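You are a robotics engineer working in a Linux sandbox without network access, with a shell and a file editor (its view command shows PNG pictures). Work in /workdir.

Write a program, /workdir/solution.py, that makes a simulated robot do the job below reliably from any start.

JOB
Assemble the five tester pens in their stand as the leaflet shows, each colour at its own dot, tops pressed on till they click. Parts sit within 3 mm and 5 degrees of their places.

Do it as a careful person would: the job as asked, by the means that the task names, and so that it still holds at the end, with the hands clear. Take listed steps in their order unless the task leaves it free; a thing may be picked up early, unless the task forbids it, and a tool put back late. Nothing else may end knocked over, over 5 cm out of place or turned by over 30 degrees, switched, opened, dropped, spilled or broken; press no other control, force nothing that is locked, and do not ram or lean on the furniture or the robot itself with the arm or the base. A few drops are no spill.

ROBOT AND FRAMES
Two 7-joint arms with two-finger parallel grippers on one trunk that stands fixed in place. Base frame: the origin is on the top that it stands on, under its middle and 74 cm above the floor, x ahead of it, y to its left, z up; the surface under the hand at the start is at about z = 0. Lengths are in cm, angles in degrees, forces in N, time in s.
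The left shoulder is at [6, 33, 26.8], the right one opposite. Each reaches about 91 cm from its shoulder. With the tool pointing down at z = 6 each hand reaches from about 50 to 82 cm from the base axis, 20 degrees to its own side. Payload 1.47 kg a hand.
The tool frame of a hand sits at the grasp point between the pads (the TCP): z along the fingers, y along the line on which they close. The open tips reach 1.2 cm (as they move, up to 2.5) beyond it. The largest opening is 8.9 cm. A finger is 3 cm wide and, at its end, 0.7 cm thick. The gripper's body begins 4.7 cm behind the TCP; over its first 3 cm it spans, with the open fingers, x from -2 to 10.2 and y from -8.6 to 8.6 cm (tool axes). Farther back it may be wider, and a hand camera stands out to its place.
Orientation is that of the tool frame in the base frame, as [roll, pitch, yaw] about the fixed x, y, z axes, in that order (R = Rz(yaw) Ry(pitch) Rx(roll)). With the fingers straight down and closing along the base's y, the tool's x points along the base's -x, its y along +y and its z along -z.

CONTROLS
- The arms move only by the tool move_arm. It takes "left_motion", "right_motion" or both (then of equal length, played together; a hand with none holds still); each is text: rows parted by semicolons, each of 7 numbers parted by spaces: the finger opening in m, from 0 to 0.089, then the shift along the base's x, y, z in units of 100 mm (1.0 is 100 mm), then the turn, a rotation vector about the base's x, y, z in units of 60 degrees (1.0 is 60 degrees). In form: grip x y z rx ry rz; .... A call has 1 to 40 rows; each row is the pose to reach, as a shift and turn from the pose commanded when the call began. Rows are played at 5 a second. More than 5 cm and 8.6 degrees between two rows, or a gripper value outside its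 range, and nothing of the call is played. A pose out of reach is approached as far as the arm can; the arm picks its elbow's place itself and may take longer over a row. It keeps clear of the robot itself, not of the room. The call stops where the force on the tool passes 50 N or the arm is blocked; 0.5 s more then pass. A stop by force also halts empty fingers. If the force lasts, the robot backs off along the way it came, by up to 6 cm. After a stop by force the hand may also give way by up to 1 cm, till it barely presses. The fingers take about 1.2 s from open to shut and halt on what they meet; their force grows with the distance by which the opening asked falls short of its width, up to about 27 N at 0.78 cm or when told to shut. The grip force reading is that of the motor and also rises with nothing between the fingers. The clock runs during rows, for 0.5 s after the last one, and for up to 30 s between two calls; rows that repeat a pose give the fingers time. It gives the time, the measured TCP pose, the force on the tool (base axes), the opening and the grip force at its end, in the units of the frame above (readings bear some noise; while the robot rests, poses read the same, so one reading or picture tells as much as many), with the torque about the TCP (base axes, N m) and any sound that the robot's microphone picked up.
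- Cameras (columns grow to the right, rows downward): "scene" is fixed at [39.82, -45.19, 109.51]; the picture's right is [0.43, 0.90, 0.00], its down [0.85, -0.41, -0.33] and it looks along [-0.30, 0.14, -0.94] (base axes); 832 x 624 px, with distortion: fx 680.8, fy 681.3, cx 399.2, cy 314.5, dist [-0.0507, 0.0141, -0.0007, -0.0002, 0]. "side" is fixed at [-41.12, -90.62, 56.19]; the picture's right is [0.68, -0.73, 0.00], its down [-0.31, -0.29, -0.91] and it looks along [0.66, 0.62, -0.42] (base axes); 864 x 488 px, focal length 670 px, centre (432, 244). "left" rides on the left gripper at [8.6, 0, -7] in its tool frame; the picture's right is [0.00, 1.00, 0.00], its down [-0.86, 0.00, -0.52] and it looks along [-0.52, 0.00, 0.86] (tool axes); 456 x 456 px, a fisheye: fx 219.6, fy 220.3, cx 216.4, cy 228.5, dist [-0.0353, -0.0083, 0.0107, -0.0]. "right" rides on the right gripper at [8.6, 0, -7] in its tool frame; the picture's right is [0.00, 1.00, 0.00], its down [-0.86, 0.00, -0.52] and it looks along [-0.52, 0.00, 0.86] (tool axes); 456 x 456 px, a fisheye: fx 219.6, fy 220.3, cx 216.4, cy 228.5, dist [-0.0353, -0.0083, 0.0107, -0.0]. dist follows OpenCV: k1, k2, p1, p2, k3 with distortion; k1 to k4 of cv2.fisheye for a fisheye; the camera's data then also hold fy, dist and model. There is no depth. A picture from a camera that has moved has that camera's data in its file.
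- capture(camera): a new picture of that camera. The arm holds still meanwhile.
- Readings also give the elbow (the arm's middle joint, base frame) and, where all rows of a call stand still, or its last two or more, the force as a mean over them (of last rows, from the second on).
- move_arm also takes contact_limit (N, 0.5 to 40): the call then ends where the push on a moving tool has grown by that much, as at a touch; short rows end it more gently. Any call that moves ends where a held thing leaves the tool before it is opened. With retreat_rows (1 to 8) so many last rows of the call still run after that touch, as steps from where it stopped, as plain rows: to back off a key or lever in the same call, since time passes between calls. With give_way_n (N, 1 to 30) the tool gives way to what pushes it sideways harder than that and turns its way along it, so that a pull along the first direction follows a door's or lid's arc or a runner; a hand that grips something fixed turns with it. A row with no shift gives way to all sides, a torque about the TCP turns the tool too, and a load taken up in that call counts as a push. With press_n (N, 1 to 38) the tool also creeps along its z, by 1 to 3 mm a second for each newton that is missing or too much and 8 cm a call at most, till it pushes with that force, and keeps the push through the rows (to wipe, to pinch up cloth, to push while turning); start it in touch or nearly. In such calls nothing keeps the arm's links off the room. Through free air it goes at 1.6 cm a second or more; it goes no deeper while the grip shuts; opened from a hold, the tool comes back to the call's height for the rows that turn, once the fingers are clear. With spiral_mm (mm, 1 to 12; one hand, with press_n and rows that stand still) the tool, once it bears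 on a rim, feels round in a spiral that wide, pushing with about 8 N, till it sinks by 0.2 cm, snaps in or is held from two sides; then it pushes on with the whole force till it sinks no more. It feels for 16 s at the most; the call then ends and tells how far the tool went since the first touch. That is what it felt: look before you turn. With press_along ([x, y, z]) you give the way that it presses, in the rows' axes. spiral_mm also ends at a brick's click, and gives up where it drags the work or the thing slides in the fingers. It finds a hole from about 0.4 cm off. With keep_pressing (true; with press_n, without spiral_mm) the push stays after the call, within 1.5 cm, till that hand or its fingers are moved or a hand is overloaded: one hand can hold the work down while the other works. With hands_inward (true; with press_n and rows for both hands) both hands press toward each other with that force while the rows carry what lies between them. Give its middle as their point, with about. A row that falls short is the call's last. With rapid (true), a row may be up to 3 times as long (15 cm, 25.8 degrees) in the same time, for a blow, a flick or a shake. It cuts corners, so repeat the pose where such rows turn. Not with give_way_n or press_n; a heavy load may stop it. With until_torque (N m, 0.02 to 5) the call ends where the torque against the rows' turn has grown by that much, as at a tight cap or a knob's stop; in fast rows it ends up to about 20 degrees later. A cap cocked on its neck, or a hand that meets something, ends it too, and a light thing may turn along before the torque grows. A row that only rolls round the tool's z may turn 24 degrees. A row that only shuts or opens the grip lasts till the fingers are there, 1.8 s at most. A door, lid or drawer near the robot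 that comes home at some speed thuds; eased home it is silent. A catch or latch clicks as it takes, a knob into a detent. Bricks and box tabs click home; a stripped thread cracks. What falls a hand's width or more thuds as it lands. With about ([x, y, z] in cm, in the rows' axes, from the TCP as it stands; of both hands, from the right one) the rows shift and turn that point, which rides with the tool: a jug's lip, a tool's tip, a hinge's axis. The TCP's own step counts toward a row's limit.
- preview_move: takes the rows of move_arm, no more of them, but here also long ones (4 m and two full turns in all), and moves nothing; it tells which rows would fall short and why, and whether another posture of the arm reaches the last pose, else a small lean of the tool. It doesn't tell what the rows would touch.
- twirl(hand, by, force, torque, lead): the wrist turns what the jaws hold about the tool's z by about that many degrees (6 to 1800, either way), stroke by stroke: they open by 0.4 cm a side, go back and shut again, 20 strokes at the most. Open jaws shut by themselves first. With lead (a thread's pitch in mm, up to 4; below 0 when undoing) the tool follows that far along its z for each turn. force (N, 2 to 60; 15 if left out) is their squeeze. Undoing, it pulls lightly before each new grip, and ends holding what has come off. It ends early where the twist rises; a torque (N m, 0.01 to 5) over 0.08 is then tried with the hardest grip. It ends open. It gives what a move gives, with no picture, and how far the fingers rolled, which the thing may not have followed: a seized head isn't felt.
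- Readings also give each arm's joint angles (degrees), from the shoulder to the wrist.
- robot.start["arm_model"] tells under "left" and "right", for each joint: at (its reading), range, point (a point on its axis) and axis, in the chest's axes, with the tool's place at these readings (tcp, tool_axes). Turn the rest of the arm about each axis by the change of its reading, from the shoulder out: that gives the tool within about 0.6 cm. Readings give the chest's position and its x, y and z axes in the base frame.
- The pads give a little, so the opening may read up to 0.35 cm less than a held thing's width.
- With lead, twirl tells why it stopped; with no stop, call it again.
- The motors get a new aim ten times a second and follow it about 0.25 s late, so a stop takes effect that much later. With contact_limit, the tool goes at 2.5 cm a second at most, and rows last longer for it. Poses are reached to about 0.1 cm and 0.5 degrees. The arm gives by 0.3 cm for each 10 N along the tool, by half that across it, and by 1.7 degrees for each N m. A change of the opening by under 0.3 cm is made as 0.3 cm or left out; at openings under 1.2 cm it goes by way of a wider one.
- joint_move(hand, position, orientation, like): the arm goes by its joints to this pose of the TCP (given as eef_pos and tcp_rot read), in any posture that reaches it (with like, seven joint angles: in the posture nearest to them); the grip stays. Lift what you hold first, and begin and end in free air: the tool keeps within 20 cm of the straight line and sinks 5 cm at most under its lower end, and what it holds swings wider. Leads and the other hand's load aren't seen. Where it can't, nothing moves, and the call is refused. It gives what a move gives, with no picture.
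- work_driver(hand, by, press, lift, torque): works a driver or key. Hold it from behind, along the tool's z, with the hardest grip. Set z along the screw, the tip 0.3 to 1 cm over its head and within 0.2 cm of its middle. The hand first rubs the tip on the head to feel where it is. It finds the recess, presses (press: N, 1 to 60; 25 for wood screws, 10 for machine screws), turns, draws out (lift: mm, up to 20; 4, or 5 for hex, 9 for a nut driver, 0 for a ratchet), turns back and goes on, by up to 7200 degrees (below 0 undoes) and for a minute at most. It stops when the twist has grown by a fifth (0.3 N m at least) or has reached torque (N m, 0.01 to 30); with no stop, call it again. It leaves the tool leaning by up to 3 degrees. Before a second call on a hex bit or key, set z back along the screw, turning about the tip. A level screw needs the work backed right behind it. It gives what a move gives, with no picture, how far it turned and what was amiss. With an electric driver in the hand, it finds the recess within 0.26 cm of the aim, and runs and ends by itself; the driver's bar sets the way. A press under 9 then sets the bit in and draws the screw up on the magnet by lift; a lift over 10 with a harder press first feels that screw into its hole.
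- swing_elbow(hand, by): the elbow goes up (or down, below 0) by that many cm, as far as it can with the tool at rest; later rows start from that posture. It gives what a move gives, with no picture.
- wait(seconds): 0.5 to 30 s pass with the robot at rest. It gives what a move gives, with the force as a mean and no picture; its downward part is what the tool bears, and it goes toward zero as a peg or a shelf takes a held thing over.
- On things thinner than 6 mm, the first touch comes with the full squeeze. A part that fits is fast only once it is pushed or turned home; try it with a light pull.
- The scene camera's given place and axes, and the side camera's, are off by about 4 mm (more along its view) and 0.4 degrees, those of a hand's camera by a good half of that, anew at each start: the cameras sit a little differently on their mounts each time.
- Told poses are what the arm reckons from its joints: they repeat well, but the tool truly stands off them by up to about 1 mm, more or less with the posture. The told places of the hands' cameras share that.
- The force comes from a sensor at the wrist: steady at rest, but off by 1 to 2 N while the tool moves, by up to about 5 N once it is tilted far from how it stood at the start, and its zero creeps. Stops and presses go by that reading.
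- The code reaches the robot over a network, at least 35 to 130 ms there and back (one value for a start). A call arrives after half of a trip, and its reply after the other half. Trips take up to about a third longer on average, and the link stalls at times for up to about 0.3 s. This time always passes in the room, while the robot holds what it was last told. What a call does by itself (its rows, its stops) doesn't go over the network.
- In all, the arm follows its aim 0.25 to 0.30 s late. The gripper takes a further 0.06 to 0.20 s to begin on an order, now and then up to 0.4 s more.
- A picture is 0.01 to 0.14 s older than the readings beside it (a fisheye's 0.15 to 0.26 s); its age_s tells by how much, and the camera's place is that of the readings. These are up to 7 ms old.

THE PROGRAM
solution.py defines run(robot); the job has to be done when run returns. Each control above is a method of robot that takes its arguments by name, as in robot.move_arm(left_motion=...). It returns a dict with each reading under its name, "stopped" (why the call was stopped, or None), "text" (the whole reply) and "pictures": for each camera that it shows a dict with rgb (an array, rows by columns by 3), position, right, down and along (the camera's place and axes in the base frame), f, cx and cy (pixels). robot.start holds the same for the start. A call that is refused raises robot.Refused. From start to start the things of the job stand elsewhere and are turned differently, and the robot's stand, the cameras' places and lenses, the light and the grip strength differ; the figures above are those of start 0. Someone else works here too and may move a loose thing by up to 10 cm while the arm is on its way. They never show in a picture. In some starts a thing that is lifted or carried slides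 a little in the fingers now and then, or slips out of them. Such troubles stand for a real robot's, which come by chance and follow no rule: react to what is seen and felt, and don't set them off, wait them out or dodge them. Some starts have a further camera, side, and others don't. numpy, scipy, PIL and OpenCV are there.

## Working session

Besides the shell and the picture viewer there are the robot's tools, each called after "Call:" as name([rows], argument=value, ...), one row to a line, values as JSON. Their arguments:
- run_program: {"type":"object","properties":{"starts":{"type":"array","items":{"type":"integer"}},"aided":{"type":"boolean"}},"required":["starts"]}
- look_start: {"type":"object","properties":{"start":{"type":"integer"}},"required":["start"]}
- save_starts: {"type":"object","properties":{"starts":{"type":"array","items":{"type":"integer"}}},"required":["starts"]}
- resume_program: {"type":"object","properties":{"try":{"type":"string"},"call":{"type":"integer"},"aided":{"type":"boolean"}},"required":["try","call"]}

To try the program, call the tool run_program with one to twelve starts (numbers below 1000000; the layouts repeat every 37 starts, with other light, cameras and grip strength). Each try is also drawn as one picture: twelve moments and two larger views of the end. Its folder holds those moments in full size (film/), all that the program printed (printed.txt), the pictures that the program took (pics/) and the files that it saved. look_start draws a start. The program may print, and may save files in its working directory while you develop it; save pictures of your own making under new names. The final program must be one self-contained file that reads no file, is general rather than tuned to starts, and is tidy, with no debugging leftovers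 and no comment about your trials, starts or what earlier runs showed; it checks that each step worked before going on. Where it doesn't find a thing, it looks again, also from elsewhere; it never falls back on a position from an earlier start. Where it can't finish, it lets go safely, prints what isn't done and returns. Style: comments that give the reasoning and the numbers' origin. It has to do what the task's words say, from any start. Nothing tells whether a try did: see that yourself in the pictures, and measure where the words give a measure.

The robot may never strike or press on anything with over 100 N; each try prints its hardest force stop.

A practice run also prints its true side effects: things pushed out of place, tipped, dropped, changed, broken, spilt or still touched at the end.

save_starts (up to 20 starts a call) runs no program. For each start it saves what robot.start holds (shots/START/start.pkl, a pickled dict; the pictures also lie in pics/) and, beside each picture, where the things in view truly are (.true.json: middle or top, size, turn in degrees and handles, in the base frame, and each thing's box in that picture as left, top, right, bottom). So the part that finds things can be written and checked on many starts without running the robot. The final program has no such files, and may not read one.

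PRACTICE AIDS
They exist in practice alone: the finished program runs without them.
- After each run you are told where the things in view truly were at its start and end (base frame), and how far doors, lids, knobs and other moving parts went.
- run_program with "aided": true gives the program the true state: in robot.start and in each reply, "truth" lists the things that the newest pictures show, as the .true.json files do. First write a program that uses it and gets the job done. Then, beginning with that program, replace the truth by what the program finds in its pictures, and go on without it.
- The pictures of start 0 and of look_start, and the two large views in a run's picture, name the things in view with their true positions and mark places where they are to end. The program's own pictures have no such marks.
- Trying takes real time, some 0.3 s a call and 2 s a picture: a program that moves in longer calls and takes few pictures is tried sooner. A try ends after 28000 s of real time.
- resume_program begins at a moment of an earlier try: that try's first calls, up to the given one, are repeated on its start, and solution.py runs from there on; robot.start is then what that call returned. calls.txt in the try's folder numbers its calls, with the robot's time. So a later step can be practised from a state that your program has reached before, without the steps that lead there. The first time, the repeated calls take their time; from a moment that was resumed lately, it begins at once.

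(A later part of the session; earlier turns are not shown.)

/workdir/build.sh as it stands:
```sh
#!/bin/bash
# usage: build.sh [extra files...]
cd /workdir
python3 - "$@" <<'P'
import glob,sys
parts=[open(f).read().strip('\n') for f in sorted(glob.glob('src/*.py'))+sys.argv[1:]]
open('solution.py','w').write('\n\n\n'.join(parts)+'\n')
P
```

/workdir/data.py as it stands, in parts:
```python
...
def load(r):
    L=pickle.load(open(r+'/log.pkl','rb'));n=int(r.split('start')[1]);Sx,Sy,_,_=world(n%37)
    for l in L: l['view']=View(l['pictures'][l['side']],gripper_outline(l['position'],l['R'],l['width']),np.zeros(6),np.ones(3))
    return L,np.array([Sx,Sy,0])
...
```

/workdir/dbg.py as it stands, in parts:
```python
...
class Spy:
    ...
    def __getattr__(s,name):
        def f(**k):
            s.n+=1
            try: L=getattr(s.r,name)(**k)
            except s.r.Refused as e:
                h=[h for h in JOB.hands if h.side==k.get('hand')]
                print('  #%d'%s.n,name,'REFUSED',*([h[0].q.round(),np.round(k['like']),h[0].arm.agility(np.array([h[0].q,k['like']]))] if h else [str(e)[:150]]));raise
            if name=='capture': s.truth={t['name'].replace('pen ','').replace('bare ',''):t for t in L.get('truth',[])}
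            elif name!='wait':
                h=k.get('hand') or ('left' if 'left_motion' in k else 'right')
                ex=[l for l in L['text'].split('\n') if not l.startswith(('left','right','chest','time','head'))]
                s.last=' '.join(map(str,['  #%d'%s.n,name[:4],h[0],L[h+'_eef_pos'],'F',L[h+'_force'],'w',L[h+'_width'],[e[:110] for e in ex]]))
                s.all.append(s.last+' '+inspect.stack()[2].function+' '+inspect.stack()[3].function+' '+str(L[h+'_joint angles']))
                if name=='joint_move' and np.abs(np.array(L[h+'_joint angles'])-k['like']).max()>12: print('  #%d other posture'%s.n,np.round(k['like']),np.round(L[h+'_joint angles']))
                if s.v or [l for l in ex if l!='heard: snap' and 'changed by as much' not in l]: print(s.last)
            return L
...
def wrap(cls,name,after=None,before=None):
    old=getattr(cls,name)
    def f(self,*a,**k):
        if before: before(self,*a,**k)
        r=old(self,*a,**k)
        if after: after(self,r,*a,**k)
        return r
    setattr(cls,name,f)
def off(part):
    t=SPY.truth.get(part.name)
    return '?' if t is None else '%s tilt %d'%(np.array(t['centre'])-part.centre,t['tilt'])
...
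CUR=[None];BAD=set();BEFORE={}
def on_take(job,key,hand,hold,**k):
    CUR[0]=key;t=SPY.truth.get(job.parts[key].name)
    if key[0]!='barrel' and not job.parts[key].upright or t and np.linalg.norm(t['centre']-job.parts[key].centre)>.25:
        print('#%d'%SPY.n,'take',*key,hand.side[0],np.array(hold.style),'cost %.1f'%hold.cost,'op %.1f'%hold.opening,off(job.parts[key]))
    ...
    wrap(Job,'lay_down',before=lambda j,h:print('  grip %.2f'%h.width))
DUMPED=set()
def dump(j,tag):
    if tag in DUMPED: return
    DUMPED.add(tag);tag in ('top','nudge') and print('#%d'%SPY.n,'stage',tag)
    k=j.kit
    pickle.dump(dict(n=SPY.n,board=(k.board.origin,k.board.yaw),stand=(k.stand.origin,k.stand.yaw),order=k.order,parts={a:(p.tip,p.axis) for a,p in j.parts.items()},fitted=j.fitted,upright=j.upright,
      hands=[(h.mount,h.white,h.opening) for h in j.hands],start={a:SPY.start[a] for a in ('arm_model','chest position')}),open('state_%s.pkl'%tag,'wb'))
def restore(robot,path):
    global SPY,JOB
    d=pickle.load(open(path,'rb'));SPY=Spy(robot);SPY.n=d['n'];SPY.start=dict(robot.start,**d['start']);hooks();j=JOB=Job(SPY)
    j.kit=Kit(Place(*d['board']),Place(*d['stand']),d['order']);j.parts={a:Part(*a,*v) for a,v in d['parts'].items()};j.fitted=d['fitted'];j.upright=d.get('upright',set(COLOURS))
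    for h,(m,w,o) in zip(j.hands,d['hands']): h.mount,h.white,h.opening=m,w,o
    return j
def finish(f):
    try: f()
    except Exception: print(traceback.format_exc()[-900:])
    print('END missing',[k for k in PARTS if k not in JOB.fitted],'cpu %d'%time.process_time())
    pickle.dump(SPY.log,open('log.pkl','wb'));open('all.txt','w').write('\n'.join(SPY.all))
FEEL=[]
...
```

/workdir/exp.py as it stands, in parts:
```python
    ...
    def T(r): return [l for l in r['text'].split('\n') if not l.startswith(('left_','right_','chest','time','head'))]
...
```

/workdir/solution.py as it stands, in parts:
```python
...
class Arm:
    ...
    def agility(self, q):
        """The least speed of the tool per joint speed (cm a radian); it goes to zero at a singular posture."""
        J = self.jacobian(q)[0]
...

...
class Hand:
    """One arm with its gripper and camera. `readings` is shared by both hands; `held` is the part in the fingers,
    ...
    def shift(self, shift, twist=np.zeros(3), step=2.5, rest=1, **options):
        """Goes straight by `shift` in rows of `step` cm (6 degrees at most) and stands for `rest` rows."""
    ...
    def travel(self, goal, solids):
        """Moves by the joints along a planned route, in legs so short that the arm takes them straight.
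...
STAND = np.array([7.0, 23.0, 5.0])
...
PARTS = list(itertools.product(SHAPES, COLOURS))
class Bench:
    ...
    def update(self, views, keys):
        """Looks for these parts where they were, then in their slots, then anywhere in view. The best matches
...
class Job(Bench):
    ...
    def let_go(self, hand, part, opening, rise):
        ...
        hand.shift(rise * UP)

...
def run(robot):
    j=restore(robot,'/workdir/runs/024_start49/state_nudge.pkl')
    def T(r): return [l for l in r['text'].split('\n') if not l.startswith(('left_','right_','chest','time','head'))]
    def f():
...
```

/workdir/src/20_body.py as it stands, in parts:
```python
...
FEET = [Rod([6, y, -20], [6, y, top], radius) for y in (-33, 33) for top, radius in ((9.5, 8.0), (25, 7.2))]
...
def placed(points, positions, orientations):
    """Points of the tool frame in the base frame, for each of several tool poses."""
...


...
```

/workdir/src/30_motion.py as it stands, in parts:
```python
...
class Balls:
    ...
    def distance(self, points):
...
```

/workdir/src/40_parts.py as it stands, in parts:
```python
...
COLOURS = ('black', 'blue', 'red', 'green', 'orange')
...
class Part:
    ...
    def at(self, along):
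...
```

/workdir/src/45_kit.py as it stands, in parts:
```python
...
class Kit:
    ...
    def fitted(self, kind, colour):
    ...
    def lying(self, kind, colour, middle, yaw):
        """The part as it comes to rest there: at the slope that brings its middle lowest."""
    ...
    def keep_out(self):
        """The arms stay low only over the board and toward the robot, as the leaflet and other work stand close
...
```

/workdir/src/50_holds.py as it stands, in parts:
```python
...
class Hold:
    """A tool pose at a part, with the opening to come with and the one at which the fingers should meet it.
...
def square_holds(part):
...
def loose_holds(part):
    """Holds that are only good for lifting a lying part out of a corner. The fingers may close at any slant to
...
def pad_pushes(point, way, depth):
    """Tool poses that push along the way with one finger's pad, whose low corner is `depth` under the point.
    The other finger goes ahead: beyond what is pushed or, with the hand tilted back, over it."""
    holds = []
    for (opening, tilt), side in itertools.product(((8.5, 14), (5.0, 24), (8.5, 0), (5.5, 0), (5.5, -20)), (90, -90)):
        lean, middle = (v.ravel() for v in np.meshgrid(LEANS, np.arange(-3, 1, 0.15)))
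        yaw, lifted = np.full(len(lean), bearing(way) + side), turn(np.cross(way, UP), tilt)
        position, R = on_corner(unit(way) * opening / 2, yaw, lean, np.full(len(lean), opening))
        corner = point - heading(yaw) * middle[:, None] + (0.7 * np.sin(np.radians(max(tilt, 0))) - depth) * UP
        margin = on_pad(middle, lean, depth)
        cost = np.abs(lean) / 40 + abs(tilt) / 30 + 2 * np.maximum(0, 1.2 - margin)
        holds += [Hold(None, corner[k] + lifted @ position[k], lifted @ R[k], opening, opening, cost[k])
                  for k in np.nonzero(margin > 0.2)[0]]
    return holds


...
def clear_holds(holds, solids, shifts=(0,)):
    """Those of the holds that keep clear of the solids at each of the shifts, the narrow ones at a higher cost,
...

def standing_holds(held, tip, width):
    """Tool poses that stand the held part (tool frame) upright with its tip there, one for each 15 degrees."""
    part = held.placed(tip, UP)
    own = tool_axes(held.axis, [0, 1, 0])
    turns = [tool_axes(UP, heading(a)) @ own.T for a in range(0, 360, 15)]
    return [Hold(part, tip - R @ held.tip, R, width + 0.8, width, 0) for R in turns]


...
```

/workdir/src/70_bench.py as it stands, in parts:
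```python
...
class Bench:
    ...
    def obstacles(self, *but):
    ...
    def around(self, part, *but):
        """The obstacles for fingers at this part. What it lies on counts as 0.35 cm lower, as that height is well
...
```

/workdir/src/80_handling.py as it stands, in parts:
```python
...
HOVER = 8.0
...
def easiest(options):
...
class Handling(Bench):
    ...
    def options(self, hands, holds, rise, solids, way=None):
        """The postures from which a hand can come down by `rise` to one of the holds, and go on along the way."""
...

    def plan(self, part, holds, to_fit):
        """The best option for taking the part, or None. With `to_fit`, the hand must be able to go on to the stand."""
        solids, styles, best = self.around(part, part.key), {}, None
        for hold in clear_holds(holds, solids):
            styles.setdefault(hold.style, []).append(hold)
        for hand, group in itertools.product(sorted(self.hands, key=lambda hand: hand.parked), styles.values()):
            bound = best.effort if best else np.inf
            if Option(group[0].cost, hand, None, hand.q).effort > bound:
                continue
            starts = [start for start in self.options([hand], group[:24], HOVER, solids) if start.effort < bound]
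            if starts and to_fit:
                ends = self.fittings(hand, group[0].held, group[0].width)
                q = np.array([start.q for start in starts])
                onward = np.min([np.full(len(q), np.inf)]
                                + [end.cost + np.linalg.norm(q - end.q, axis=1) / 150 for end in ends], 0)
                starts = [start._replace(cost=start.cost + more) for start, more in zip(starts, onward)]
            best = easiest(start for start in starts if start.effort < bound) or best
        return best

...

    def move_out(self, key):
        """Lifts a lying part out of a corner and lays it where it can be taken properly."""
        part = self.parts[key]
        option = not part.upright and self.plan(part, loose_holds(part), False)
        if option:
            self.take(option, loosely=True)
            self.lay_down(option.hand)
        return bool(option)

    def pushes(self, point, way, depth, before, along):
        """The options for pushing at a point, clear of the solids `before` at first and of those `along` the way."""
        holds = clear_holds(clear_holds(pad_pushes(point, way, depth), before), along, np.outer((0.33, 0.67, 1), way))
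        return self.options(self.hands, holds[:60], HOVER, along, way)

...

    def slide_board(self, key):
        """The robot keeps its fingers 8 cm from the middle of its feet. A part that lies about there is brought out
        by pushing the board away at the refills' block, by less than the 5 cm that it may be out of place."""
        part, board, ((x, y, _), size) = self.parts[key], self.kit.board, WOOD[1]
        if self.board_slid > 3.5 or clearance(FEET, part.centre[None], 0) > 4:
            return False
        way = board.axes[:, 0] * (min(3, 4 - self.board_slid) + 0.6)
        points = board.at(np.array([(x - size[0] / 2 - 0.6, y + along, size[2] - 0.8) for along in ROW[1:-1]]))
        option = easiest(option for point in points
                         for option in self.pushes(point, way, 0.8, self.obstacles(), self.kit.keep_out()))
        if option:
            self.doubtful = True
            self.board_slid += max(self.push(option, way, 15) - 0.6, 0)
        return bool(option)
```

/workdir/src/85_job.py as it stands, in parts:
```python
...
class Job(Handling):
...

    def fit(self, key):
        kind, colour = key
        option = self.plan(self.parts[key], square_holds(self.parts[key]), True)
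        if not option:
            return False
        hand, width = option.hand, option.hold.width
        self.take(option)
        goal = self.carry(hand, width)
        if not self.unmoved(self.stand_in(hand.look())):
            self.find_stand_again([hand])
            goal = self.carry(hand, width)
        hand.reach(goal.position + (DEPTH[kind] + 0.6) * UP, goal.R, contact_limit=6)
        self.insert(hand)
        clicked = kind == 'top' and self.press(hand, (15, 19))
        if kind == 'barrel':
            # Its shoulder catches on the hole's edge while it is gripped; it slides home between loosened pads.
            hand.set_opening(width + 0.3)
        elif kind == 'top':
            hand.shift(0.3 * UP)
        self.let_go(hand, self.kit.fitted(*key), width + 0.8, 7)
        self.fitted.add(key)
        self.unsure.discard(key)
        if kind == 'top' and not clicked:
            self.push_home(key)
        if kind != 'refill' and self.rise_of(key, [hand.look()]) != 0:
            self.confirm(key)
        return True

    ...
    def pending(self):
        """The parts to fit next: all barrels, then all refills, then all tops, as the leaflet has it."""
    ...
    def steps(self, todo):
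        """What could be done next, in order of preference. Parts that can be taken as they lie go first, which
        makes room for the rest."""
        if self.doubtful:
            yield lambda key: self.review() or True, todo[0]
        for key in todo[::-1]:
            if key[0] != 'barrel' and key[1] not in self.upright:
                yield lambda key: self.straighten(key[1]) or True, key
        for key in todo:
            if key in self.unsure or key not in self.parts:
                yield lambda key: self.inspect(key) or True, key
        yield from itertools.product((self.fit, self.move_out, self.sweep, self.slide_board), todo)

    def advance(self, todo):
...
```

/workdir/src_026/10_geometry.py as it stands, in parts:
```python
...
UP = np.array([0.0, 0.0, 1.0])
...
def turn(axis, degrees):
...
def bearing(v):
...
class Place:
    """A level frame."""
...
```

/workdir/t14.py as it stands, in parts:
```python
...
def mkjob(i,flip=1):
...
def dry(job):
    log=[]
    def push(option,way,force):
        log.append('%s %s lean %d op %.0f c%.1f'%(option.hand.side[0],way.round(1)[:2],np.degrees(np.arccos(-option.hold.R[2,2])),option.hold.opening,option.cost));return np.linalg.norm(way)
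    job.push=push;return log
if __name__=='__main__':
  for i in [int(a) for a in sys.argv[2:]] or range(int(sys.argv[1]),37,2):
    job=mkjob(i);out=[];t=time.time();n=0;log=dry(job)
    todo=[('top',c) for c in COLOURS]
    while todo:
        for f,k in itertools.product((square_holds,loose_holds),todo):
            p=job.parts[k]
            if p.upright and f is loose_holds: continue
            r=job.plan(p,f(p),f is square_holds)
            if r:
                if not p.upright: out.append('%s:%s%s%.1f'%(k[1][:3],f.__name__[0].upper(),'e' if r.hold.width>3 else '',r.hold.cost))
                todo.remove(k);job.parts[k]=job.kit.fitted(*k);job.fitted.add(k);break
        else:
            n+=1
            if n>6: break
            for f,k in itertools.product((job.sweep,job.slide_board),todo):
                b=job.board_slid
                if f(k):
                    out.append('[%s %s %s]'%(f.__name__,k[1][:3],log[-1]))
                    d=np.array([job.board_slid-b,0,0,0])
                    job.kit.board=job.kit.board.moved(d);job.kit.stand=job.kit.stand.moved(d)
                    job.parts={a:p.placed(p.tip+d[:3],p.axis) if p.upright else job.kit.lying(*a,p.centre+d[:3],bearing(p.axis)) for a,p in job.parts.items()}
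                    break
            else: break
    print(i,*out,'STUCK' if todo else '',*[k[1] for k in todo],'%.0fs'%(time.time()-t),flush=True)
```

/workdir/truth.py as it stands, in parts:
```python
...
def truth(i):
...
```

View /workdir/v/a.png

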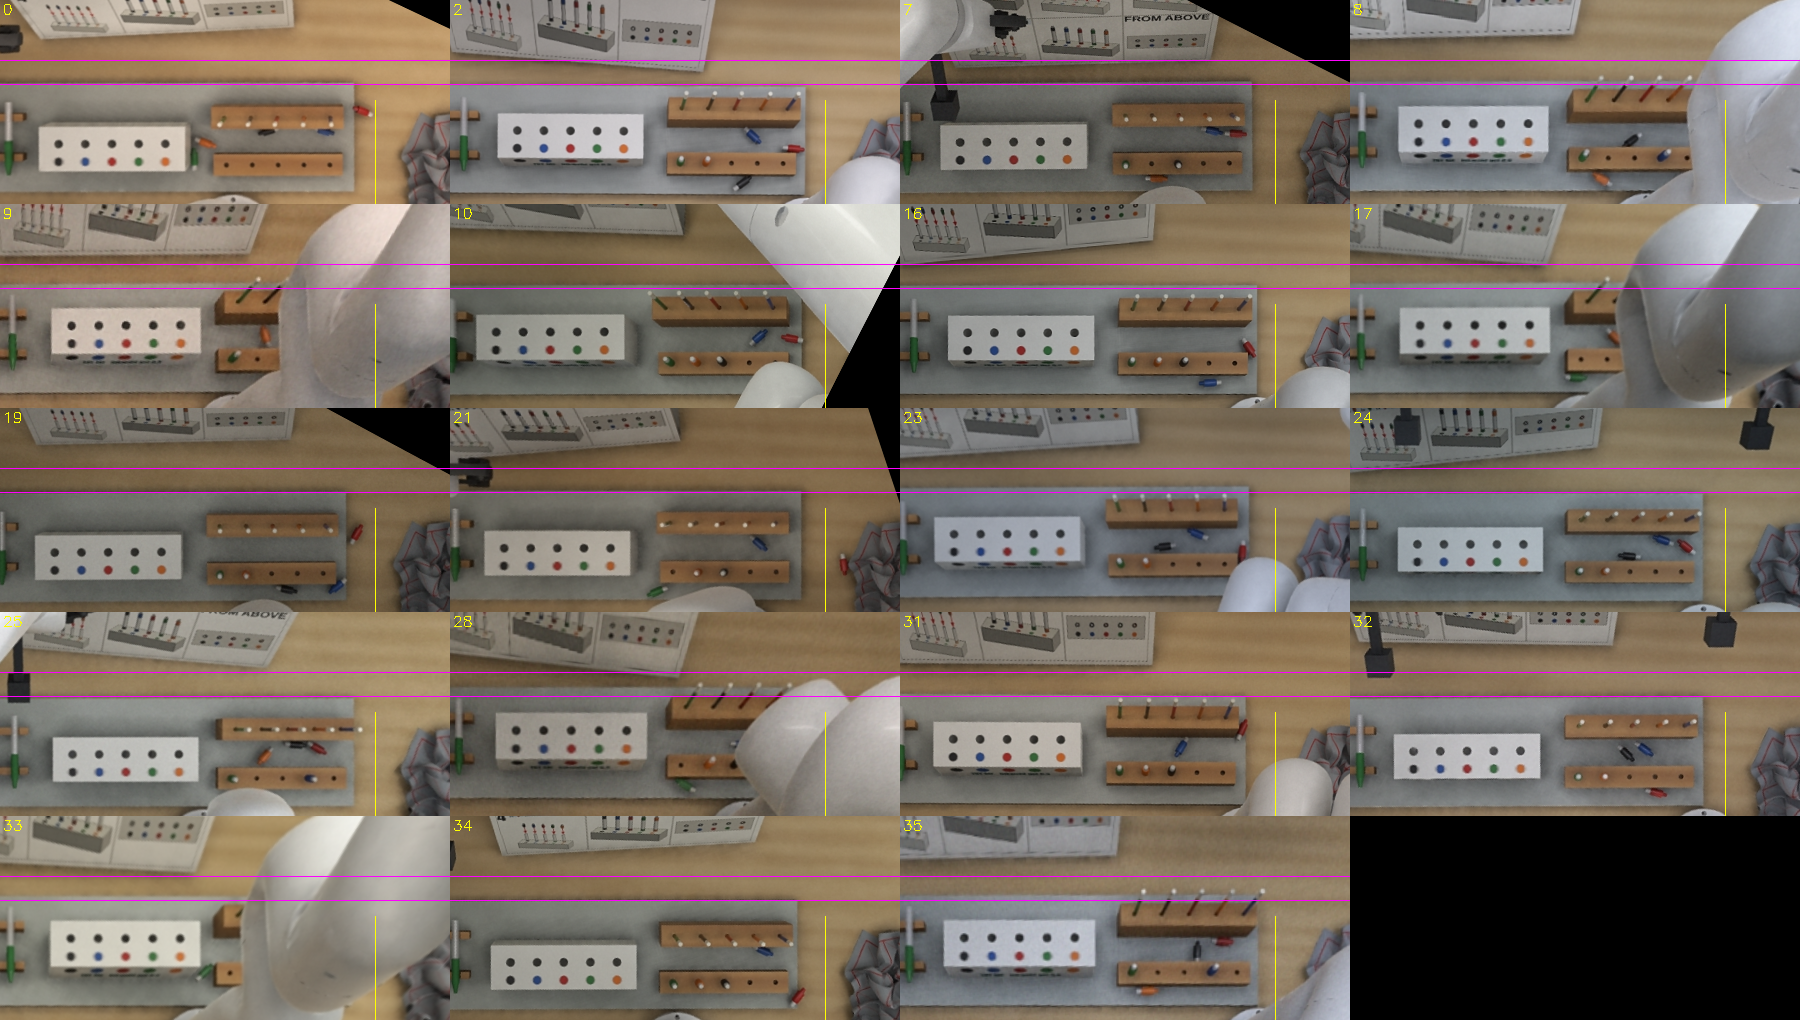

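```bash
cd /workdir; python3 - <<'P'
def sub(f,a,b,n=1):
    s=open(f).read(); assert s.count(a)>=1,(f,a); open(f,'w').write(s.replace(a,b) if n==0 else s.replace(a,b,n))
def between(f,a,b,new):
    s=open(f).read(); i=s.index(a); j=s.index(b,i) if b else len(s); open(f,'w').write(s[:i]+new+s[j:])
sub('src/50_holds.py','''        holds += [Hold(None, corner[k] + lifted @ position[k], lifted @ R[k], opening, opening, cost[k])
                  for k in np.nonzero(margin > 0.2)[0]]''','''        holds += [Hold(None, corner[k] + lifted @ position[k], lifted @ R[k], opening, opening, cost[k],
                       (opening, tilt, side, lean[k])) for k in np.nonzero(margin > 0.2)[0]]''')
sub('src/50_holds.py','''def standing_holds(''','''def by_style(holds):
    styles = {}
    for hold in holds:
        styles.setdefault(hold.style, []).append(hold)
    return list(styles.values())


def standing_holds(''')
f='src/80_handling.py'
sub(f,'''    def plan(self, part, holds, to_fit):
        """The best option for taking the part, or None. With `to_fit`, the hand must be able to go on to the stand."""
        solids, styles, best = self.around(part, part.key), {}, None
        for hold in clear_holds(holds, solids):
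            styles.setdefault(hold.style, []).append(hold)
        for hand, group in itertools.product(sorted(self.hands, key=lambda hand: hand.parked), styles.values()):
            bound = best.effort if best else np.inf
''','''    def plan(self, part, holds, to_fit, bound=np.inf):
        """The best option for taking the part at an effort below the bound, or None. With `to_fit`, the hand must be
        able to go on to the stand."""
        solids, best = self.around(part, part.key), None
        hands = sorted(self.hands, key=lambda hand: hand.parked)
        for hand, group in itertools.product(hands, by_style(clear_holds(holds, solids))):
            bound = best.effort if best else bound
''')
sub(f,'def move_out(self, key):','def move_out(self, key, bound):')
sub(f,'loose_holds(part), False)','loose_holds(part), False, bound)')
sub(f,'return self.options(self.hands, holds[:60], HOVER, along, way)','return self.options(self.hands, [group[0] for group in by_style(holds)], HOVER, along, way)')
between(f,'    def slide_board(',None,'''    def slide_board(self, key, within):
        """Close to its own feet the robot can hardly bring its hands down. A part on the board within so many cm
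        of one is brought out by pushing the board away at the refills' block. The board may end 5 cm out of place;
        pushed crosswise it also turns, and its end then goes 1.3 times as far as the block."""
        centre, block = self.parts[key].centre, self.kit.wood[1]
        outward = min(((centre - foot.centre) * [1, 1, 0] for foot in FEET), key=np.linalg.norm)
        if self.board_slid > 0.7 or np.linalg.norm(outward) > within or self.kit.plate.distance(centre) > 1:
            return False
        for axis, full in sorted(((0, 3.6), (1, 4.5), (1, -4.5)), key=lambda s: -s[1] * outward @ block.axes[:, s[0]])[:2]:
            direction = np.sign(full) * block.axes[:, axis]
            way = direction * (abs(full) * (1 - self.board_slid) + 0.6)
            point = block.centre + (block.half[2] - 0.8) * UP - direction * (block.half[axis] + 0.6)
            option = easiest(self.pushes(point, way, 0.8, self.obstacles(), self.kit.keep_out()))
            if option:
                self.doubtful = True
                self.board_slid += max(self.push(option, way, 15) - 0.6, 1) / abs(full)
                return True
        return False
''')
f='src/85_job.py'
sub(f,'def fit(self, key):','def fit(self, key, bound):')
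sub(f,'square_holds(self.parts[key]), True)','square_holds(self.parts[key]), True, bound)')
sub(f,'''        yield from itertools.product((self.fit, self.move_out, self.sweep, self.slide_board), todo)
''','''        sure, any_way = ([functools.partial(step, bound=bound) for step in (self.fit, self.move_out)] for bound in (9, 30))
        near, far = (functools.partial(self.slide_board, within=within) for within in (15, 24))
        yield from itertools.product([*sure, near, self.sweep, *any_way, far], todo)
''')
s=open('t14.py').read()
s=s[:s.index("if __name__")]+'''if __name__=='__main__':
  for i in [int(a) for a in sys.argv[2:]] or range(int(sys.argv[1]),37,2):
    job=mkjob(i);out=[];t=time.time();log=dry(job);job.upright=set(COLOURS)
    def mk(f,tag):
        def g(k,bound):
            p=job.parts[k]
            r=(tag=='S' or not p.upright) and job.plan(p,f(p),tag=='S',bound)
            if r:
                if not p.upright: out.append('%s:%s%s%s%.1f/%.0f'%(k[1][:3],tag,'e' if r.hold.width>3 else '','<' if r.hand.side=='left' else '',r.hold.cost,r.effort))
                job.parts[k]=job.kit.fitted(*k);job.fitted.add(k)
            return bool(r)
        return g
    job.fit,job.move_out=mk(square_holds,'S'),mk(loose_holds,'L')
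    for n in range(12):
        todo=job.pending();job.unsure=set()
        if not todo: break
        for step,k in job.steps(todo):
            m=len(log)
            if step(k): break
        else: break
        if len(log)>m:
            out.append('[%s %s %s]'%('SLIDE' if job.doubtful else 'sweep',k[1][:3],log[-1]))
        if job.doubtful:
            job.doubtful=False;d=WAY[0]*(1-.6/np.linalg.norm(WAY[0]));B=job.kit.board;piv=B.at(np.array([0,19,0]))
            a=np.degrees(d[0]/45);T=turn(UP,a);d=d*[0,1,0]
            mv=lambda p:piv+T@(p-piv)+d
            job.kit.board=Place(mv(B.origin),B.yaw+a);job.kit.stand=Place(mv(job.kit.stand.origin),job.kit.stand.yaw+a)
            job.parts={b:p.placed(mv(p.tip),p.axis) if p.upright else job.kit.lying(*b,mv(p.centre),bearing(T@p.axis)) for b,p in job.parts.items()}
    print(i,*out,'STUCK' if todo else '',*[k[1] for k in todo],flush=True)
'''
s=s.replace("    def push(option,way,force):\n","    def push(option,way,force):\n        WAY[0]=way\n").replace('def dry','WAY=[0]\ndef dry').replace("'%s %s lean %d op %.0f c%.1f'%(option.hand.side[0],way.round(1)[:2],np.degrees(np.arccos(-option.hold.R[2,2])),option.hold.opening,option.cost)","'%s %.0f,%.0f c%.1f'%(option.hand.side[0],*way[:2],option.cost)")
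open('t14.py','w').write(s)
P
export OMP_NUM_THREADS=1 OPENBLAS_NUM_THREADS=1; (timeout 550 python3 t14.py 0 > a.txt 2>&1 &  timeout 550 python3 t14.py 1 > b.txt 2>&1; wait); sort -n a.txt b.txt
```

```text
0 blu:Le2.9/7 red:Le2.3/3 [SLIDE gre r 4,0 c1.9] bla:Le2.9/5 ora:L3.0/7 STUCK green
1 blu:L0.7/3 red:L4.5/6 
2 blu:L<4.7/8 red:Le<1.1/5 [SLIDE bla r 0,5 c2.1] bla:L<4.8/9 
3 bla:L2.7/5 blu:L3.2/6 red:L3.2/4 gre:Le<1.0/4 
4 blu:Le<1.7/4 red:L0.3/2 gre:Le1.7/4 
5 bla:L1.3/3 blu:Le4.8/7 red:Le1.3/3 gre:L<2.7/6 ora:Le4.9/8 
6 bla:Le1.1/3 blu:L4.2/6 red:Le1.2/4 
7 [SLIDE ora r 4,0 c3.3] [sweep blu r 0,-4 c4.6] red:L0.3/1 blu:Le2.2/5 [sweep ora l 1,-6 c7.9] [sweep ora r 1,-6 c8.3] ora:Le3.5/7 
8 red:S0.5/6 bla:L<3.9/8 [SLIDE ora r 0,5 c1.8] ora:L3.1/9 
9 blu:Le3.0/6 red:L0.6/2 ora:L0.7/4 
10 blu:L<1.1/4 red:L<1.6/5 
11 red:S2.0/8 bla:L2.1/5 blu:L0.8/3 
12 bla:L3.1/5 [SLIDE ora l 4,0 c1.9] ora:L<4.1/8 [sweep blu r 0,-5 c2.0] red:L3.2/5 blu:L1.0/2 
13 bla:L4.8/6 blu:L<2.4/5 red:L<1.9/5 ora:L<3.2/6 
14 bla:L1.7/3 [sweep blu l -0,-6 c3.0] red:S<0.3/4 blu:Le<2.6/5 
15 bla:L4.1/6 blu:L3.9/6 red:L3.7/5 gre:L3.1/7 
16 red:Le<1.1/5 [SLIDE blu r 0,5 c2.1] blu:Le<1.4/6 
17 red:S0.3/5 blu:Le2.0/6 ora:L3.0/6 [SLIDE gre r 4,0 c3.6] gre:Le<3.7/8 
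18 bla:L2.1/4 blu:Le5.0/7 red:Le1.2/2 
19 blu:Le0.9/3 red:L2.4/4 [SLIDE bla l 4,0 c3.8] bla:Le4.5/7 
20 [sweep blu r -0,-6 c2.9] red:L0.8/2 blu:Le0.8/2 
21 red:S0.3/5 gre:L<0.5/4 [sweep blu l -0,-6 c2.5] blu:L0.4/3 
22 bla:Le<1.9/4 blu:L<3.0/5 red:Le0.6/3 
23 bla:Le<0.8/3 blu:L<2.9/6 red:L<1.2/5 
24 bla:L<4.6/7 [sweep blu l -0,-3 c3.2] red:L0.5/3 blu:L<2.7/6 
25 red:L3.1/6 ora:L2.6/6 [sweep bla r -0,-6 c4.6] [sweep bla r -0,-5 c3.5] bla:L0.3/1 
26 red:S0.5/4 ora:L1.4/4 
27 red:S0.4/4 bla:Le1.9/4 
28 [SLIDE red l 4,0 c3.2] [sweep blu r 1,-6 c2.9] red:L1.0/3 blu:Le1.1/4 [sweep gre l -1,6 c3.8] gre:L<0.8/4 
29 bla:L2.2/4 red:L<3.6/6 blu:Le<2.2/5 ora:Le2.1/4 
30 red:L0.3/2 ora:Le3.9/8 [sweep bla r -0,-6 c4.7] blu:L2.3/3 bla:L3.0/5 
31 blu:L<1.5/4 red:Le<0.6/4 
32 [SLIDE red r 0,5 c2.1] red:Le<4.0/8 [sweep bla r -0,-6 c2.9] [sweep bla l -0,-5 c1.5] blu:L<1.3/4 bla:L<1.1/4 
33 red:S0.5/5 [SLIDE gre r 4,0 c2.9] [sweep bla r 1,-6 c2.6] [sweep bla r 0,-2 c1.4] bla:L1.6/3 blu:S0.6/5 [sweep ora r -1,6 c6.9] [sweep ora r -0,3 c7.2] [sweep ora r -0,2 c9.2] STUCK green orange
34 blu:Le3.2/6 red:Le0.9/3 
35 bla:L<1.4/4 red:Le<1.6/5 ora:Le<1.9/5 
36 red:S1.7/5 bla:Le0.9/3 blu:Le3.3/5 ora:Le3.0/8 
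```

```bash
cd /workdir; cat >> src/85_job.py <<'E'

    def leave(self):
        """Opens the fingers low over the table if a part could not be set down, and draws both arms back."""
        for hand in self.hands:
            if hand.held:
                hand.shift(-min(hand.position[2], 24) * UP, step=0.7, contact_limit=2.5)
                self.let_go(hand, hand.load, hand.width + 1, HOVER)
            if not hand.parked:
                hand.travel(Hand.REST, self.obstacles())
E
cat > src/90_run.py <<'E'
def run(robot):
    job = Job(robot)
    for stage in (job.work, job.leave):
        try:
            stage()
        except (Trouble, robot.Refused) as trouble:
            print('Stopped:', trouble)
    missing = ['%s %s' % key[::-1] for key in PARTS if key not in job.fitted]
    print('Not fitted: ' + ', '.join(missing) if missing else 'All five pens are assembled.')
E
python3 - <<'P'
s=open('dbg.py').read()
s=s.replace("l.startswith(('left','right','chest','time','head'))","l.startswith(('left_','right_','chest','time','head'))")
i=s.index('def on_take');j=s.index('DUMPED=set()')
s=s[:i]+'''def on_take(job,o,**k):
    p=o.hold.part;CUR[0]=p.key;t=SPY.truth.get(p.name)
    if p.kind!='barrel' and not p.upright: print('#%d'%SPY.n,'take',*p.key,o.hand.side[0],np.array(o.hold.style),'c%.1f/%.0f'%(o.hold.cost,o.effort),'op %.1f'%o.hold.opening,off(p))
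def on_glance(j,r,hand,p):
    t=SPY.truth.get(p.name)
    if r is None or t and np.linalg.norm(t['centre']-r.centre)>.3: print('  #%d GLANCE'%SPY.n,p.name,r and r.centre-p.centre,off(r or p))
def on_update(j,r,views,keys):
    for k in keys:
        a,b=BEFORE.get(k),j.parts.get(k)
        if a and b is None: print('  #%d LOST'%SPY.n,*k)
        elif a and len(BEFORE)>5 and SPY.truth.get(b.name) and np.linalg.norm(SPY.truth[b.name]['centre']-b.centre)>.35: print('  #%d WRONG'%SPY.n,*k,off(b))
def on_advance(j,todo):
    dump(j,todo[0][0])
    if todo[0][0]=='top' or sum(j.setbacks.values())>=1: dump(j,str(SPY.n))
def hooks():
    wrap(Hand,'look',on_look);wrap(Job,'take',before=on_take);wrap(Job,'glance',on_glance)
    wrap(Job,'feel',lambda j,r,*a:FEEL.append('%.2f%s'%(r[0],'*' if r[1] else '')))
    wrap(Job,'insert',lambda j,r,*a:len(FEEL)>1 and print('  #%d feel'%SPY.n,CUR[0],*FEEL),lambda *a:FEEL.clear())
    wrap(Job,'press',lambda j,r,*a:r or print('  #%d NO SNAP'%SPY.n,CUR[0],*FEEL))
    wrap(Job,'survey',lambda j,r:len(j.parts)<15 and print('#%d'%SPY.n,'survey misses',[k for k in PARTS if k not in j.parts]))
    wrap(Job,'find_stand_again',lambda j,r,*a:j.doubtful and print('  STAND',j.kit.stand.origin,'%.1f'%j.kit.stand.yaw,'board',j.kit.board.origin,'%.1f'%j.kit.board.yaw))
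    for n in ('search','confirm','push_home'): wrap(Job,n,before=lambda j,k,n=n:print('  #%d'%SPY.n,n,*k))
    wrap(Job,'update',on_update,lambda j,*a:(BEFORE.clear(),BEFORE.update(j.parts)))
    wrap(Job,'advance',before=on_advance)
    wrap(Job,'push',lambda j,r,o,way,f:print('#%d'%SPY.n,'push',o.hand.side[0],np.array(o.hold.style),way[:2],'f',f,'c%.1f'%o.cost,'gone %.1f'%r))
    wrap(Job,'recover',before=lambda j:print(SPY.last[:90]))
    wrap(Job,'review',before=lambda j:print('  #%d review'%SPY.n))
    wrap(Job,'lay_down',before=lambda j,h:h.width>2 or print('  grip %.2f'%h.width))
'''+s[j:]
s=s.replace("tag in ('top','nudge') and","tag=='top' and")
s=s.replace("fitted=j.fitted,upright=j.upright,","fitted=j.fitted,upright=j.upright,unsure=j.unsure,slid=j.board_slid,doubtful=j.doubtful,last_seen=j.last_seen,")
s=s.replace("j.upright=d.get('upright',set(COLOURS))","j.upright=d['upright'];j.unsure=d.get('unsure',set(j.parts)-j.fitted);j.board_slid=d.get('slid',0);j.doubtful=d.get('doubtful',False);j.last_seen=d.get('last_seen',{})")
s=s.replace("""    print('END missing',[k for k in PARTS if k not in JOB.fitted],'cpu %d'%time.process_time())
""","""    try: JOB.leave()
    except Exception: print(traceback.format_exc()[-500:])
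    print('END missing',[k for k in PARTS if k not in JOB.fitted],'n',SPY.n,'cpu %d'%time.process_time())
""")
s=s.replace("print('  #%d'%s.n,name,'REFUSED',*([h[0].q.round(),np.round(k['like']),h[0].arm.agility(np.array([h[0].q,k['like']]))] if h else [str(e)[:150]]));raise","s.all.append('#%d REFUSED %s %s'%(s.n,np.round(k.get('like',0)),e));print('  #%d'%s.n,'REFUSED',k.get('hand'),'' if h else str(e)[:150]);raise")
open('dbg.py','w').write(s)
P
cat > res.sh <<'E'
#!/bin/bash
# res.sh run tag : build a program that resumes from a dumped state
cat > exp.py <<P
def run(robot):
    j=restore(robot,'/workdir/runs/$1/state_$2.pkl')
    def f():
        while j.pending(): j.advance(j.pending())
    finish(f)
P
./build.sh dbg.py exp.py
python3 -c "import pickle;print(pickle.load(open('/workdir/runs/$1/state_$2.pkl','rb'))['n'])"
E
chmod +x res.sh; ./build.sh dbg.py; python3 -m pyflakes solution.py 2>/dev/null | head; python3 -c "import solution"
```

```text
(no output)
```

Call:
run_program(starts=[7,12], aided=true)

```text
start 7: the program ran to its end; ended at 1465 s after 863 calls; force stops 0; side effects: none; picture: runs/038_start7/film.png
truly, at the start (base frame, cm): black pen barrel middle [21.9, 12.4, 2.7], turned -90.0 degrees; bare black refill middle [25.5, -31.3, 6.6], turned -90.0 degrees; blue pen barrel middle [21.9, 25.0, 2.7], turned -90.0 degrees; bare blue refill middle [25.5, -43.8, 6.6], turned -90.0 degrees; red pen barrel middle [21.9, 16.6, 2.7], turned -90.0 degrees; bare red refill middle [25.5, -35.4, 6.6], turned -90.0 degrees; green pen barrel middle [21.9, 8.2, 2.7], turned -90.0 degrees; bare green refill middle [25.5, -27.1, 6.6], turned -90.0 degrees; orange pen barrel middle [21.9, 20.8, 2.7], turned -90.0 degrees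; bare orange refill middle [25.5, -39.6, 6.6], turned -90.0 degrees; black pen top middle [17.6, -35.5, 3.5], turned -90.0 degrees; blue pen top middle [22.8, -41.2, 1.5], turned -15.0 degrees; red pen top middle [22.3, -45.1, 1.5], turned -5.0 degrees; green pen top middle [17.6, -27.1, 3.5], turned -90.0 degrees; orange pen top middle [15.0, -32.1, 1.5], turned -4.0 degrees; tester pen leaflet middle [43.4, -20.0, 13.3], turned -89.0 degrees
truly, at the end (base frame, cm): black pen barrel middle [23.6, -0.7, 7.4], turned 117.0 degrees; bare black refill middle [23.7, -0.6, 6.9], turned -79.0 degrees; blue pen barrel middle [23.9, -4.9, 7.4], turned 12.0 degrees; bare blue refill middle [23.9, -4.9, 6.9], turned -45.0 degrees; red pen barrel middle [24.2, -9.2, 7.4], turned 25.0 degrees; bare red refill middle [24.2, -9.2, 6.9], turned -54.0 degrees; green pen barrel middle [24.4, -13.3, 7.4], turned -117.0 degrees; bare green refill middle [24.4, -13.3, 6.9], turned -79.0 degrees; orange pen barrel middle [24.6, -17.5, 7.4], turned -128.0 degrees; bare orange refill middle [24.6, -17.4, 6.9], turned -50.0 degrees; black pen top middle [23.6, -0.7, 14.3], turned 138.0 degrees; blue pen top middle [25.9, -40.5, 1.5], turned 169.0 degrees; red pen top middle [25.3, -44.6, 1.5], turned 179.0 degrees; green pen top middle [24.4, -13.3, 14.3], turned -87.0 degrees; orange pen top middle [17.8, -32.1, 1.5], turned 180.0 degrees
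, -31.89, 5.41] F [0.4, -0.9, -0.1] w 4.33 ["left joints allow a turn 
  #832 move l [18.38, -31.89, 13.41] F [0.5, -0.8, -0.2] w 4.33 ["left joints allow a turn about the tool's z of: [100.0, -290.0]"]
  #835 WRONG top orange [-0.06 -0.11 -1.67] tilt 90
#835 take top orange l [ 1. 18.] c2.6/7 op 3.4 [-0.06 -0.11 -1.67] tilt 90
  #836 move l [23.13, -28.92, 11.94] F [0.4, -0.9, -0.1] w 3.44 ["left joints allow a turn about the tool's z of: [120.0, -280.0]"]
  #841 GLANCE orange top None [-0.06 -0.11 -1.67] tilt 90
  #842 move l [17.95, -31.77, 7.39] F [0.7, -0.9, -0.1] w 3.44 ["left joints allow a turn about the tool's z of: [100.0, -20.0]"]
  #843 move l [18.01, -31.82, 5.45] F [0.6, -1.0, -0.1] w 3.44 ["left joints allow a turn about the tool's z of: [100.0, -20.0]"]
  #844 move l [18.01, -31.81, 5.45] F [0.7, -1.0, 0.0] w 0.0 ["left joints allow a turn about the tool's z of: [180.0, -70.0]"]
  #845 move l [18.01, -31.81, 5.45] F [0.7, -0.9, -0.1] w 3.4 ["left joints allow a turn about the tool's z of: [100.0, -20.0]"]
Setback: the fingers closed to 0.0 cm on the orange top
  #845 move l [18.01, -31.81, 5.45] F [0.7, -0.9, -0.1] w 3.4 ["left joints allow a turn a
  #846 move l [18.03, -31.82, 13.48] F [0.8, -0.8, -0.1] w 3.4 ["left joints allow a turn about the tool's z of: [110.0, -20.0]"]
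  #850 WRONG top orange [-0.08 -0.13 -1.67] tilt 90
#850 take top orange l [ 0. 10.] c0.8/7 op 4.3 [-0.08 -0.13 -1.67] tilt 90
  #851 move l [17.87, -25.85, 11.9] F [0.7, -0.7, 0.0] w 4.29 ["left joints allow a turn about the tool's z of: [20.0, -220.0]"]
  #855 GLANCE orange top None [-0.08 -0.13 -1.67] tilt 90
  #856 move l [18.79, -32.01, 7.22] F [0.6, -0.7, -0.2] w 4.29 ["left joints allow a turn about the tool's z of: [60.0, -70.0]"]
  #857 move l [18.84, -31.96, 5.27] F [0.4, -0.7, -0.1] w 4.29 ["left joints allow a turn about the tool's z of: [60.0, -70.0]"]
  #858 move l [18.84, -31.96, 5.28] F [0.4, -0.9, -0.2] w 0.0 ["left joints allow a turn about the tool's z of: [140.0, -110.0]"]
  #859 move l [18.85, -31.96, 5.27] F [0.4, -0.9, -0.2] w 4.33 ["left joints allow a turn about the tool's z of: [60.0, -70.0]"]
Setback: the fingers closed to 0.0 cm on the orange top
  #859 move l [18.85, -31.96, 5.27] F [0.4, -0.9, -0.2] w 4.33 ["left joints allow a turn 
  #860 move l [18.87, -31.97, 13.31] F [0.6, -0.8, -0.3] w 4.33 ["left joints allow a turn about the tool's z of: [70.0, -70.0]"]
END missing [('top', 'blue'), ('top', 'red'), ('top', 'orange')] n 863 cpu 82

start 12: the program ran to its end; ended at 1655 s after 975 calls; force stops 0; side effects: none; picture: runs/038_start12/film.png
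truly, at the start (base frame, cm): black pen barrel middle [26.9, 12.4, 2.7], turned -90.0 degrees; bare black refill middle [30.5, -31.3, 6.6], turned -90.0 degrees; blue pen barrel middle [26.9, 25.0, 2.7], turned -90.0 degrees; bare blue refill middle [30.5, -43.8, 6.6], turned -90.0 degrees; red pen barrel middle [26.9, 16.6, 2.7], turned -90.0 degrees; bare red refill middle [30.5, -35.4, 6.6], turned -90.0 degrees; green pen barrel middle [26.9, 8.2, 2.7], turned -90.0 degrees; bare green refill middle [30.5, -27.1, 6.6], turned -90.0 degrees; orange pen barrel middle [26.9, 20.8, 2.7], turned -90.0 degrees; bare orange refill middle [30.5, -39.6, 6.6], turned -90.0 degrees; black pen top middle [25.7, -33.8, 1.5], turned -29.0 degrees; blue pen top middle [27.1, -41.7, 1.5], turned 133.0 degrees; red pen top middle [27.6, -44.1, 1.5], turned 146.0 degrees; green pen top middle [22.6, -27.1, 3.5], turned -90.0 degrees; orange pen top middle [19.4, -31.9, 1.5], turned -36.0 degrees; tester pen leaflet middle [50.7, -21.4, 13.3], turned -90.0 degrees
truly, at the end (base frame, cm): black pen barrel middle [28.2, -1.2, 7.4], turned 156.0 degrees; bare black refill middle [28.2, -1.2, 6.9], turned -58.0 degrees; blue pen barrel middle [28.3, -5.3, 7.4], turned 25.0 degrees; bare blue refill middle [28.3, -5.3, 6.9], turned -53.0 degrees; red pen barrel middle [28.5, -9.6, 7.4], turned 27.0 degrees; bare red refill middle [28.5, -9.6, 6.9], turned -97.0 degrees; green pen barrel middle [28.7, -13.8, 7.4], turned -111.0 degrees; bare green refill middle [28.7, -13.8, 6.9], turned -76.0 degrees; orange pen barrel middle [29.0, -18.0, 7.4], turned -155.0 degrees; bare orange refill middle [29.0, -18.0, 6.9], turned -54.0 degrees; black pen top middle [28.2, -1.2, 14.3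], turned 71.0 degrees; blue pen top middle [30.4, -41.6, 1.5], turned 135.0 degrees; red pen top middle [30.7, -43.9, 1.5], turned 149.0 degrees; green pen top middle [28.7, -13.8, 14.3], turned -72.0 degrees; orange pen top middle [22.1, -32.1, 1.5], turned 147.0 degrees
ve l [30.22, -41.32, 16.04] F [1.4, 0.6, 0.0] w 4.4 ["left joints allow a turn about the tool's z of: [230.0, -190.0]"]
  #953 WRONG top red [ 0.03 -0.06 -4.26] tilt 90
#953 take top red l [  4. -32.] c3.6/4 op 4.4 [ 0.03 -0.06 -4.26] tilt 90
  #956 GLANCE red top [ 0.29 -0.23  0.  ] [-0.26  0.17 -4.26] tilt 90
  #957 move l [30.68, -43.85, 10.09] F [1.5, 0.6, 0.0] w 4.4 ["left joints allow a turn about the tool's z of: [230.0, -160.0]"]
  #958 move l [30.81, -43.8, 10.08] F [1.4, 0.6, -0.1] w 4.4 ["left joints allow a turn about the tool's z of: [230.0, -160.0]"]
  #959 move l [30.73, -43.83, 9.98] F [1.5, 0.6, -0.1] w 4.4 ["left joints allow a turn about the tool's z of: [230.0, -160.0]"]
  #960 move l [30.79, -43.87, 8.1] F [1.2, 0.6, 0.2] w 4.4 ["left joints allow a turn about the tool's z of: [230.0, -160.0]"]
  #961 move l [30.78, -43.87, 8.07] F [1.5, 0.5, -0.2] w 0.0 ["left joints allow a turn about the tool's z of: [230.0, -160.0]"]
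  #962 move l [30.78, -43.87, 8.06] F [1.4, 0.6, -0.1] w 4.32 ["left joints allow a turn about the tool's z of: [230.0, -160.0]"]
Setback: the fingers closed to 0.0 cm on the red top
  #962 move l [30.78, -43.87, 8.06] F [1.4, 0.6, -0.1] w 4.32 ["left joints allow a turn a
  #963 move l [30.76, -43.88, 16.12] F [1.6, 0.7, -0.4] w 4.32 ["left joints allow a turn about the tool's z of: [220.0, -150.0]"]
#963 take top orange l [10.   0.1] c0.6/2 op 4.3 [-0.02 -0.02 -1.66] tilt 90
  #964 move l [30.76, -43.87, 16.1] F [1.4, 0.7, -0.5] w 4.32 ["left joints allow a turn about the tool's z of: [220.0, -150.0]"]
  #967 GLANCE orange top None [-0.02 -0.02 -1.66] tilt 90
  #968 move l [22.45, -32.3, 6.96] F [1.3, 0.7, -0.3] w 4.32 ["left joints allow a turn about the tool's z of: [110.0, -130.0]"]
  #969 move l [22.5, -32.31, 5.07] F [1.4, 0.6, -0.2] w 4.32 ["left joints allow a turn about the tool's z of: [110.0, -140.0]"]
  #970 move l [22.49, -32.31, 5.08] F [1.5, 0.7, -0.3] w 0.0 ["left joints allow a turn about the tool's z of: [110.0, -140.0]"]
  #971 move l [22.49, -32.31, 5.08] F [1.4, 0.7, -0.2] w 4.28 ["left joints allow a turn about the tool's z of: [110.0, -140.0]"]
Setback: the fingers closed to 0.0 cm on the orange top
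  #971 move l [22.49, -32.31, 5.08] F [1.4, 0.7, -0.2] w 4.28 ["left joints allow a turn a
  #972 move l [22.42, -32.32, 13.08] F [1.3, 0.7, -0.3] w 4.28 ["left joints allow a turn about the tool's z of: [120.0, -130.0]"]
END missing [('top', 'blue'), ('top', 'red'), ('top', 'orange')] n 975 cpu 133
```

```bash
cd /workdir; python3 - <<'P'
s=open('dbg.py').read()
s=s.replace("l.startswith(('left_','right_','chest','time','head'))","l.startswith(('left_','right_','chest','time','head','left joints','right joints'))")
open('dbg.py','w').write(s)
P
for r in 038_start7 038_start12; do grep -v "joints allow" runs/$r/printed.txt | cut -c1-150 | head -22; echo; done
```

```text
  #126 LEANS red barrel [-0.12  0.13 -0.05] tilt 5
  #252 straight red barrel [ 0.08 -0.17 -0.05] tilt 0
  #252 LEANS black barrel [-0.07 -0.17 -0.05] tilt 2
  #260 straight black barrel [ 0.03  0.03 -0.05] tilt 0
#331 stage top
#418 push l [  5.  24.  90. -40.] [ 4.2  -0.02] f 15 c3.9 gone 3.8
  #418 review
  #422 LEANS orange barrel [ 3.02  0.33 -0.05] tilt 0
  #422 LEANS red barrel [ 2.58  0.23 -0.05] tilt 0
  #422 LEANS green top [ 2.8   0.33 -0.05] tilt 0
  #422 LEANS green barrel [ 2.8   0.33 -0.05] tilt 0
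  #422 LEANS black top [ 1.93  0.33 -0.05] tilt 0
  #422 LEANS black barrel [ 1.93  0.33 -0.05] tilt 0
  #422 LEANS blue barrel [ 2.25  0.33 -0.05] tilt 0
  STAND [23.31 -9.13  5.95] 3.2 board [21.91 -9.12  0.92] -1.0
  #452 LOST top blue
  #452 LOST top red
  #452 WRONG top orange [-0.26 -0.32 -1.67] tilt 90
  #497 search top blue
  #501 straight orange barrel [ 0.01 -0.03 -0.05] tilt 0
  #501 straight red barrel [ 0.09 -0.12 -0.05] tilt 0
  #501 straight green top [ 0.05 -0.02 -0.05] tilt 0

  #102 LEANS blue barrel [ 0.16  0.05 -0.02] tilt 2
  #171 LEANS orange barrel [-0.14  0.15 -0.02] tilt 5
  #247 straight orange barrel [ 0.16 -0.05 -0.02] tilt 1
  #247 straight blue barrel [-0.04  0.05 -0.02] tilt 0
#334 stage top
#377 take top black l [ 6.  -0.1] c3.3/5 op 4.2 [ 0.07  0.05 -0.06] tilt 90
#399 take top black l [ 11. -10.] c1.5/2 op 4.4 [ 0.13  0.03 -0.06] tilt 90
#415 take top black l [ 11. -10.] c1.6/2 op 4.3 [ 0.12  0.05 -0.06] tilt 90
Setback: the left hand was stopped short
Setback: the black top slipped from the fingers
  #444 other posture [ 71.   2. -11. 112.   2.  60. -58.] [ 54.   2.   7. 112.   1.  60. -57.]
  #490 search top black
#496 take top black l [0.  0.1] c1.4/3 op 3.5 [ 0.1  -0.02 -0.06] tilt 90
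  grip 1.24
#517 take top black l [30.   2.5 -1. ] c1.0/4 op 2.3 [ 0.11 -0.04 -0.06] tilt 90
#554 push l [  5.  24.  90. -18.] [4.2  0.01] f 15 c1.9 gone 3.9
  #554 review
  #558 LEANS green top [ 2.16 -0.15 -0.02] tilt 0
  #558 LEANS black barrel [ 1.66 -0.15 -0.02] tilt 0
  #558 LEANS red barrel [ 1.96 -0.15 -0.02] tilt 0
  #558 LEANS orange barrel [ 2.46 -0.15 -0.02] tilt 0
  #558 LEANS green barrel [ 2.16 -0.15 -0.02] tilt 0
```

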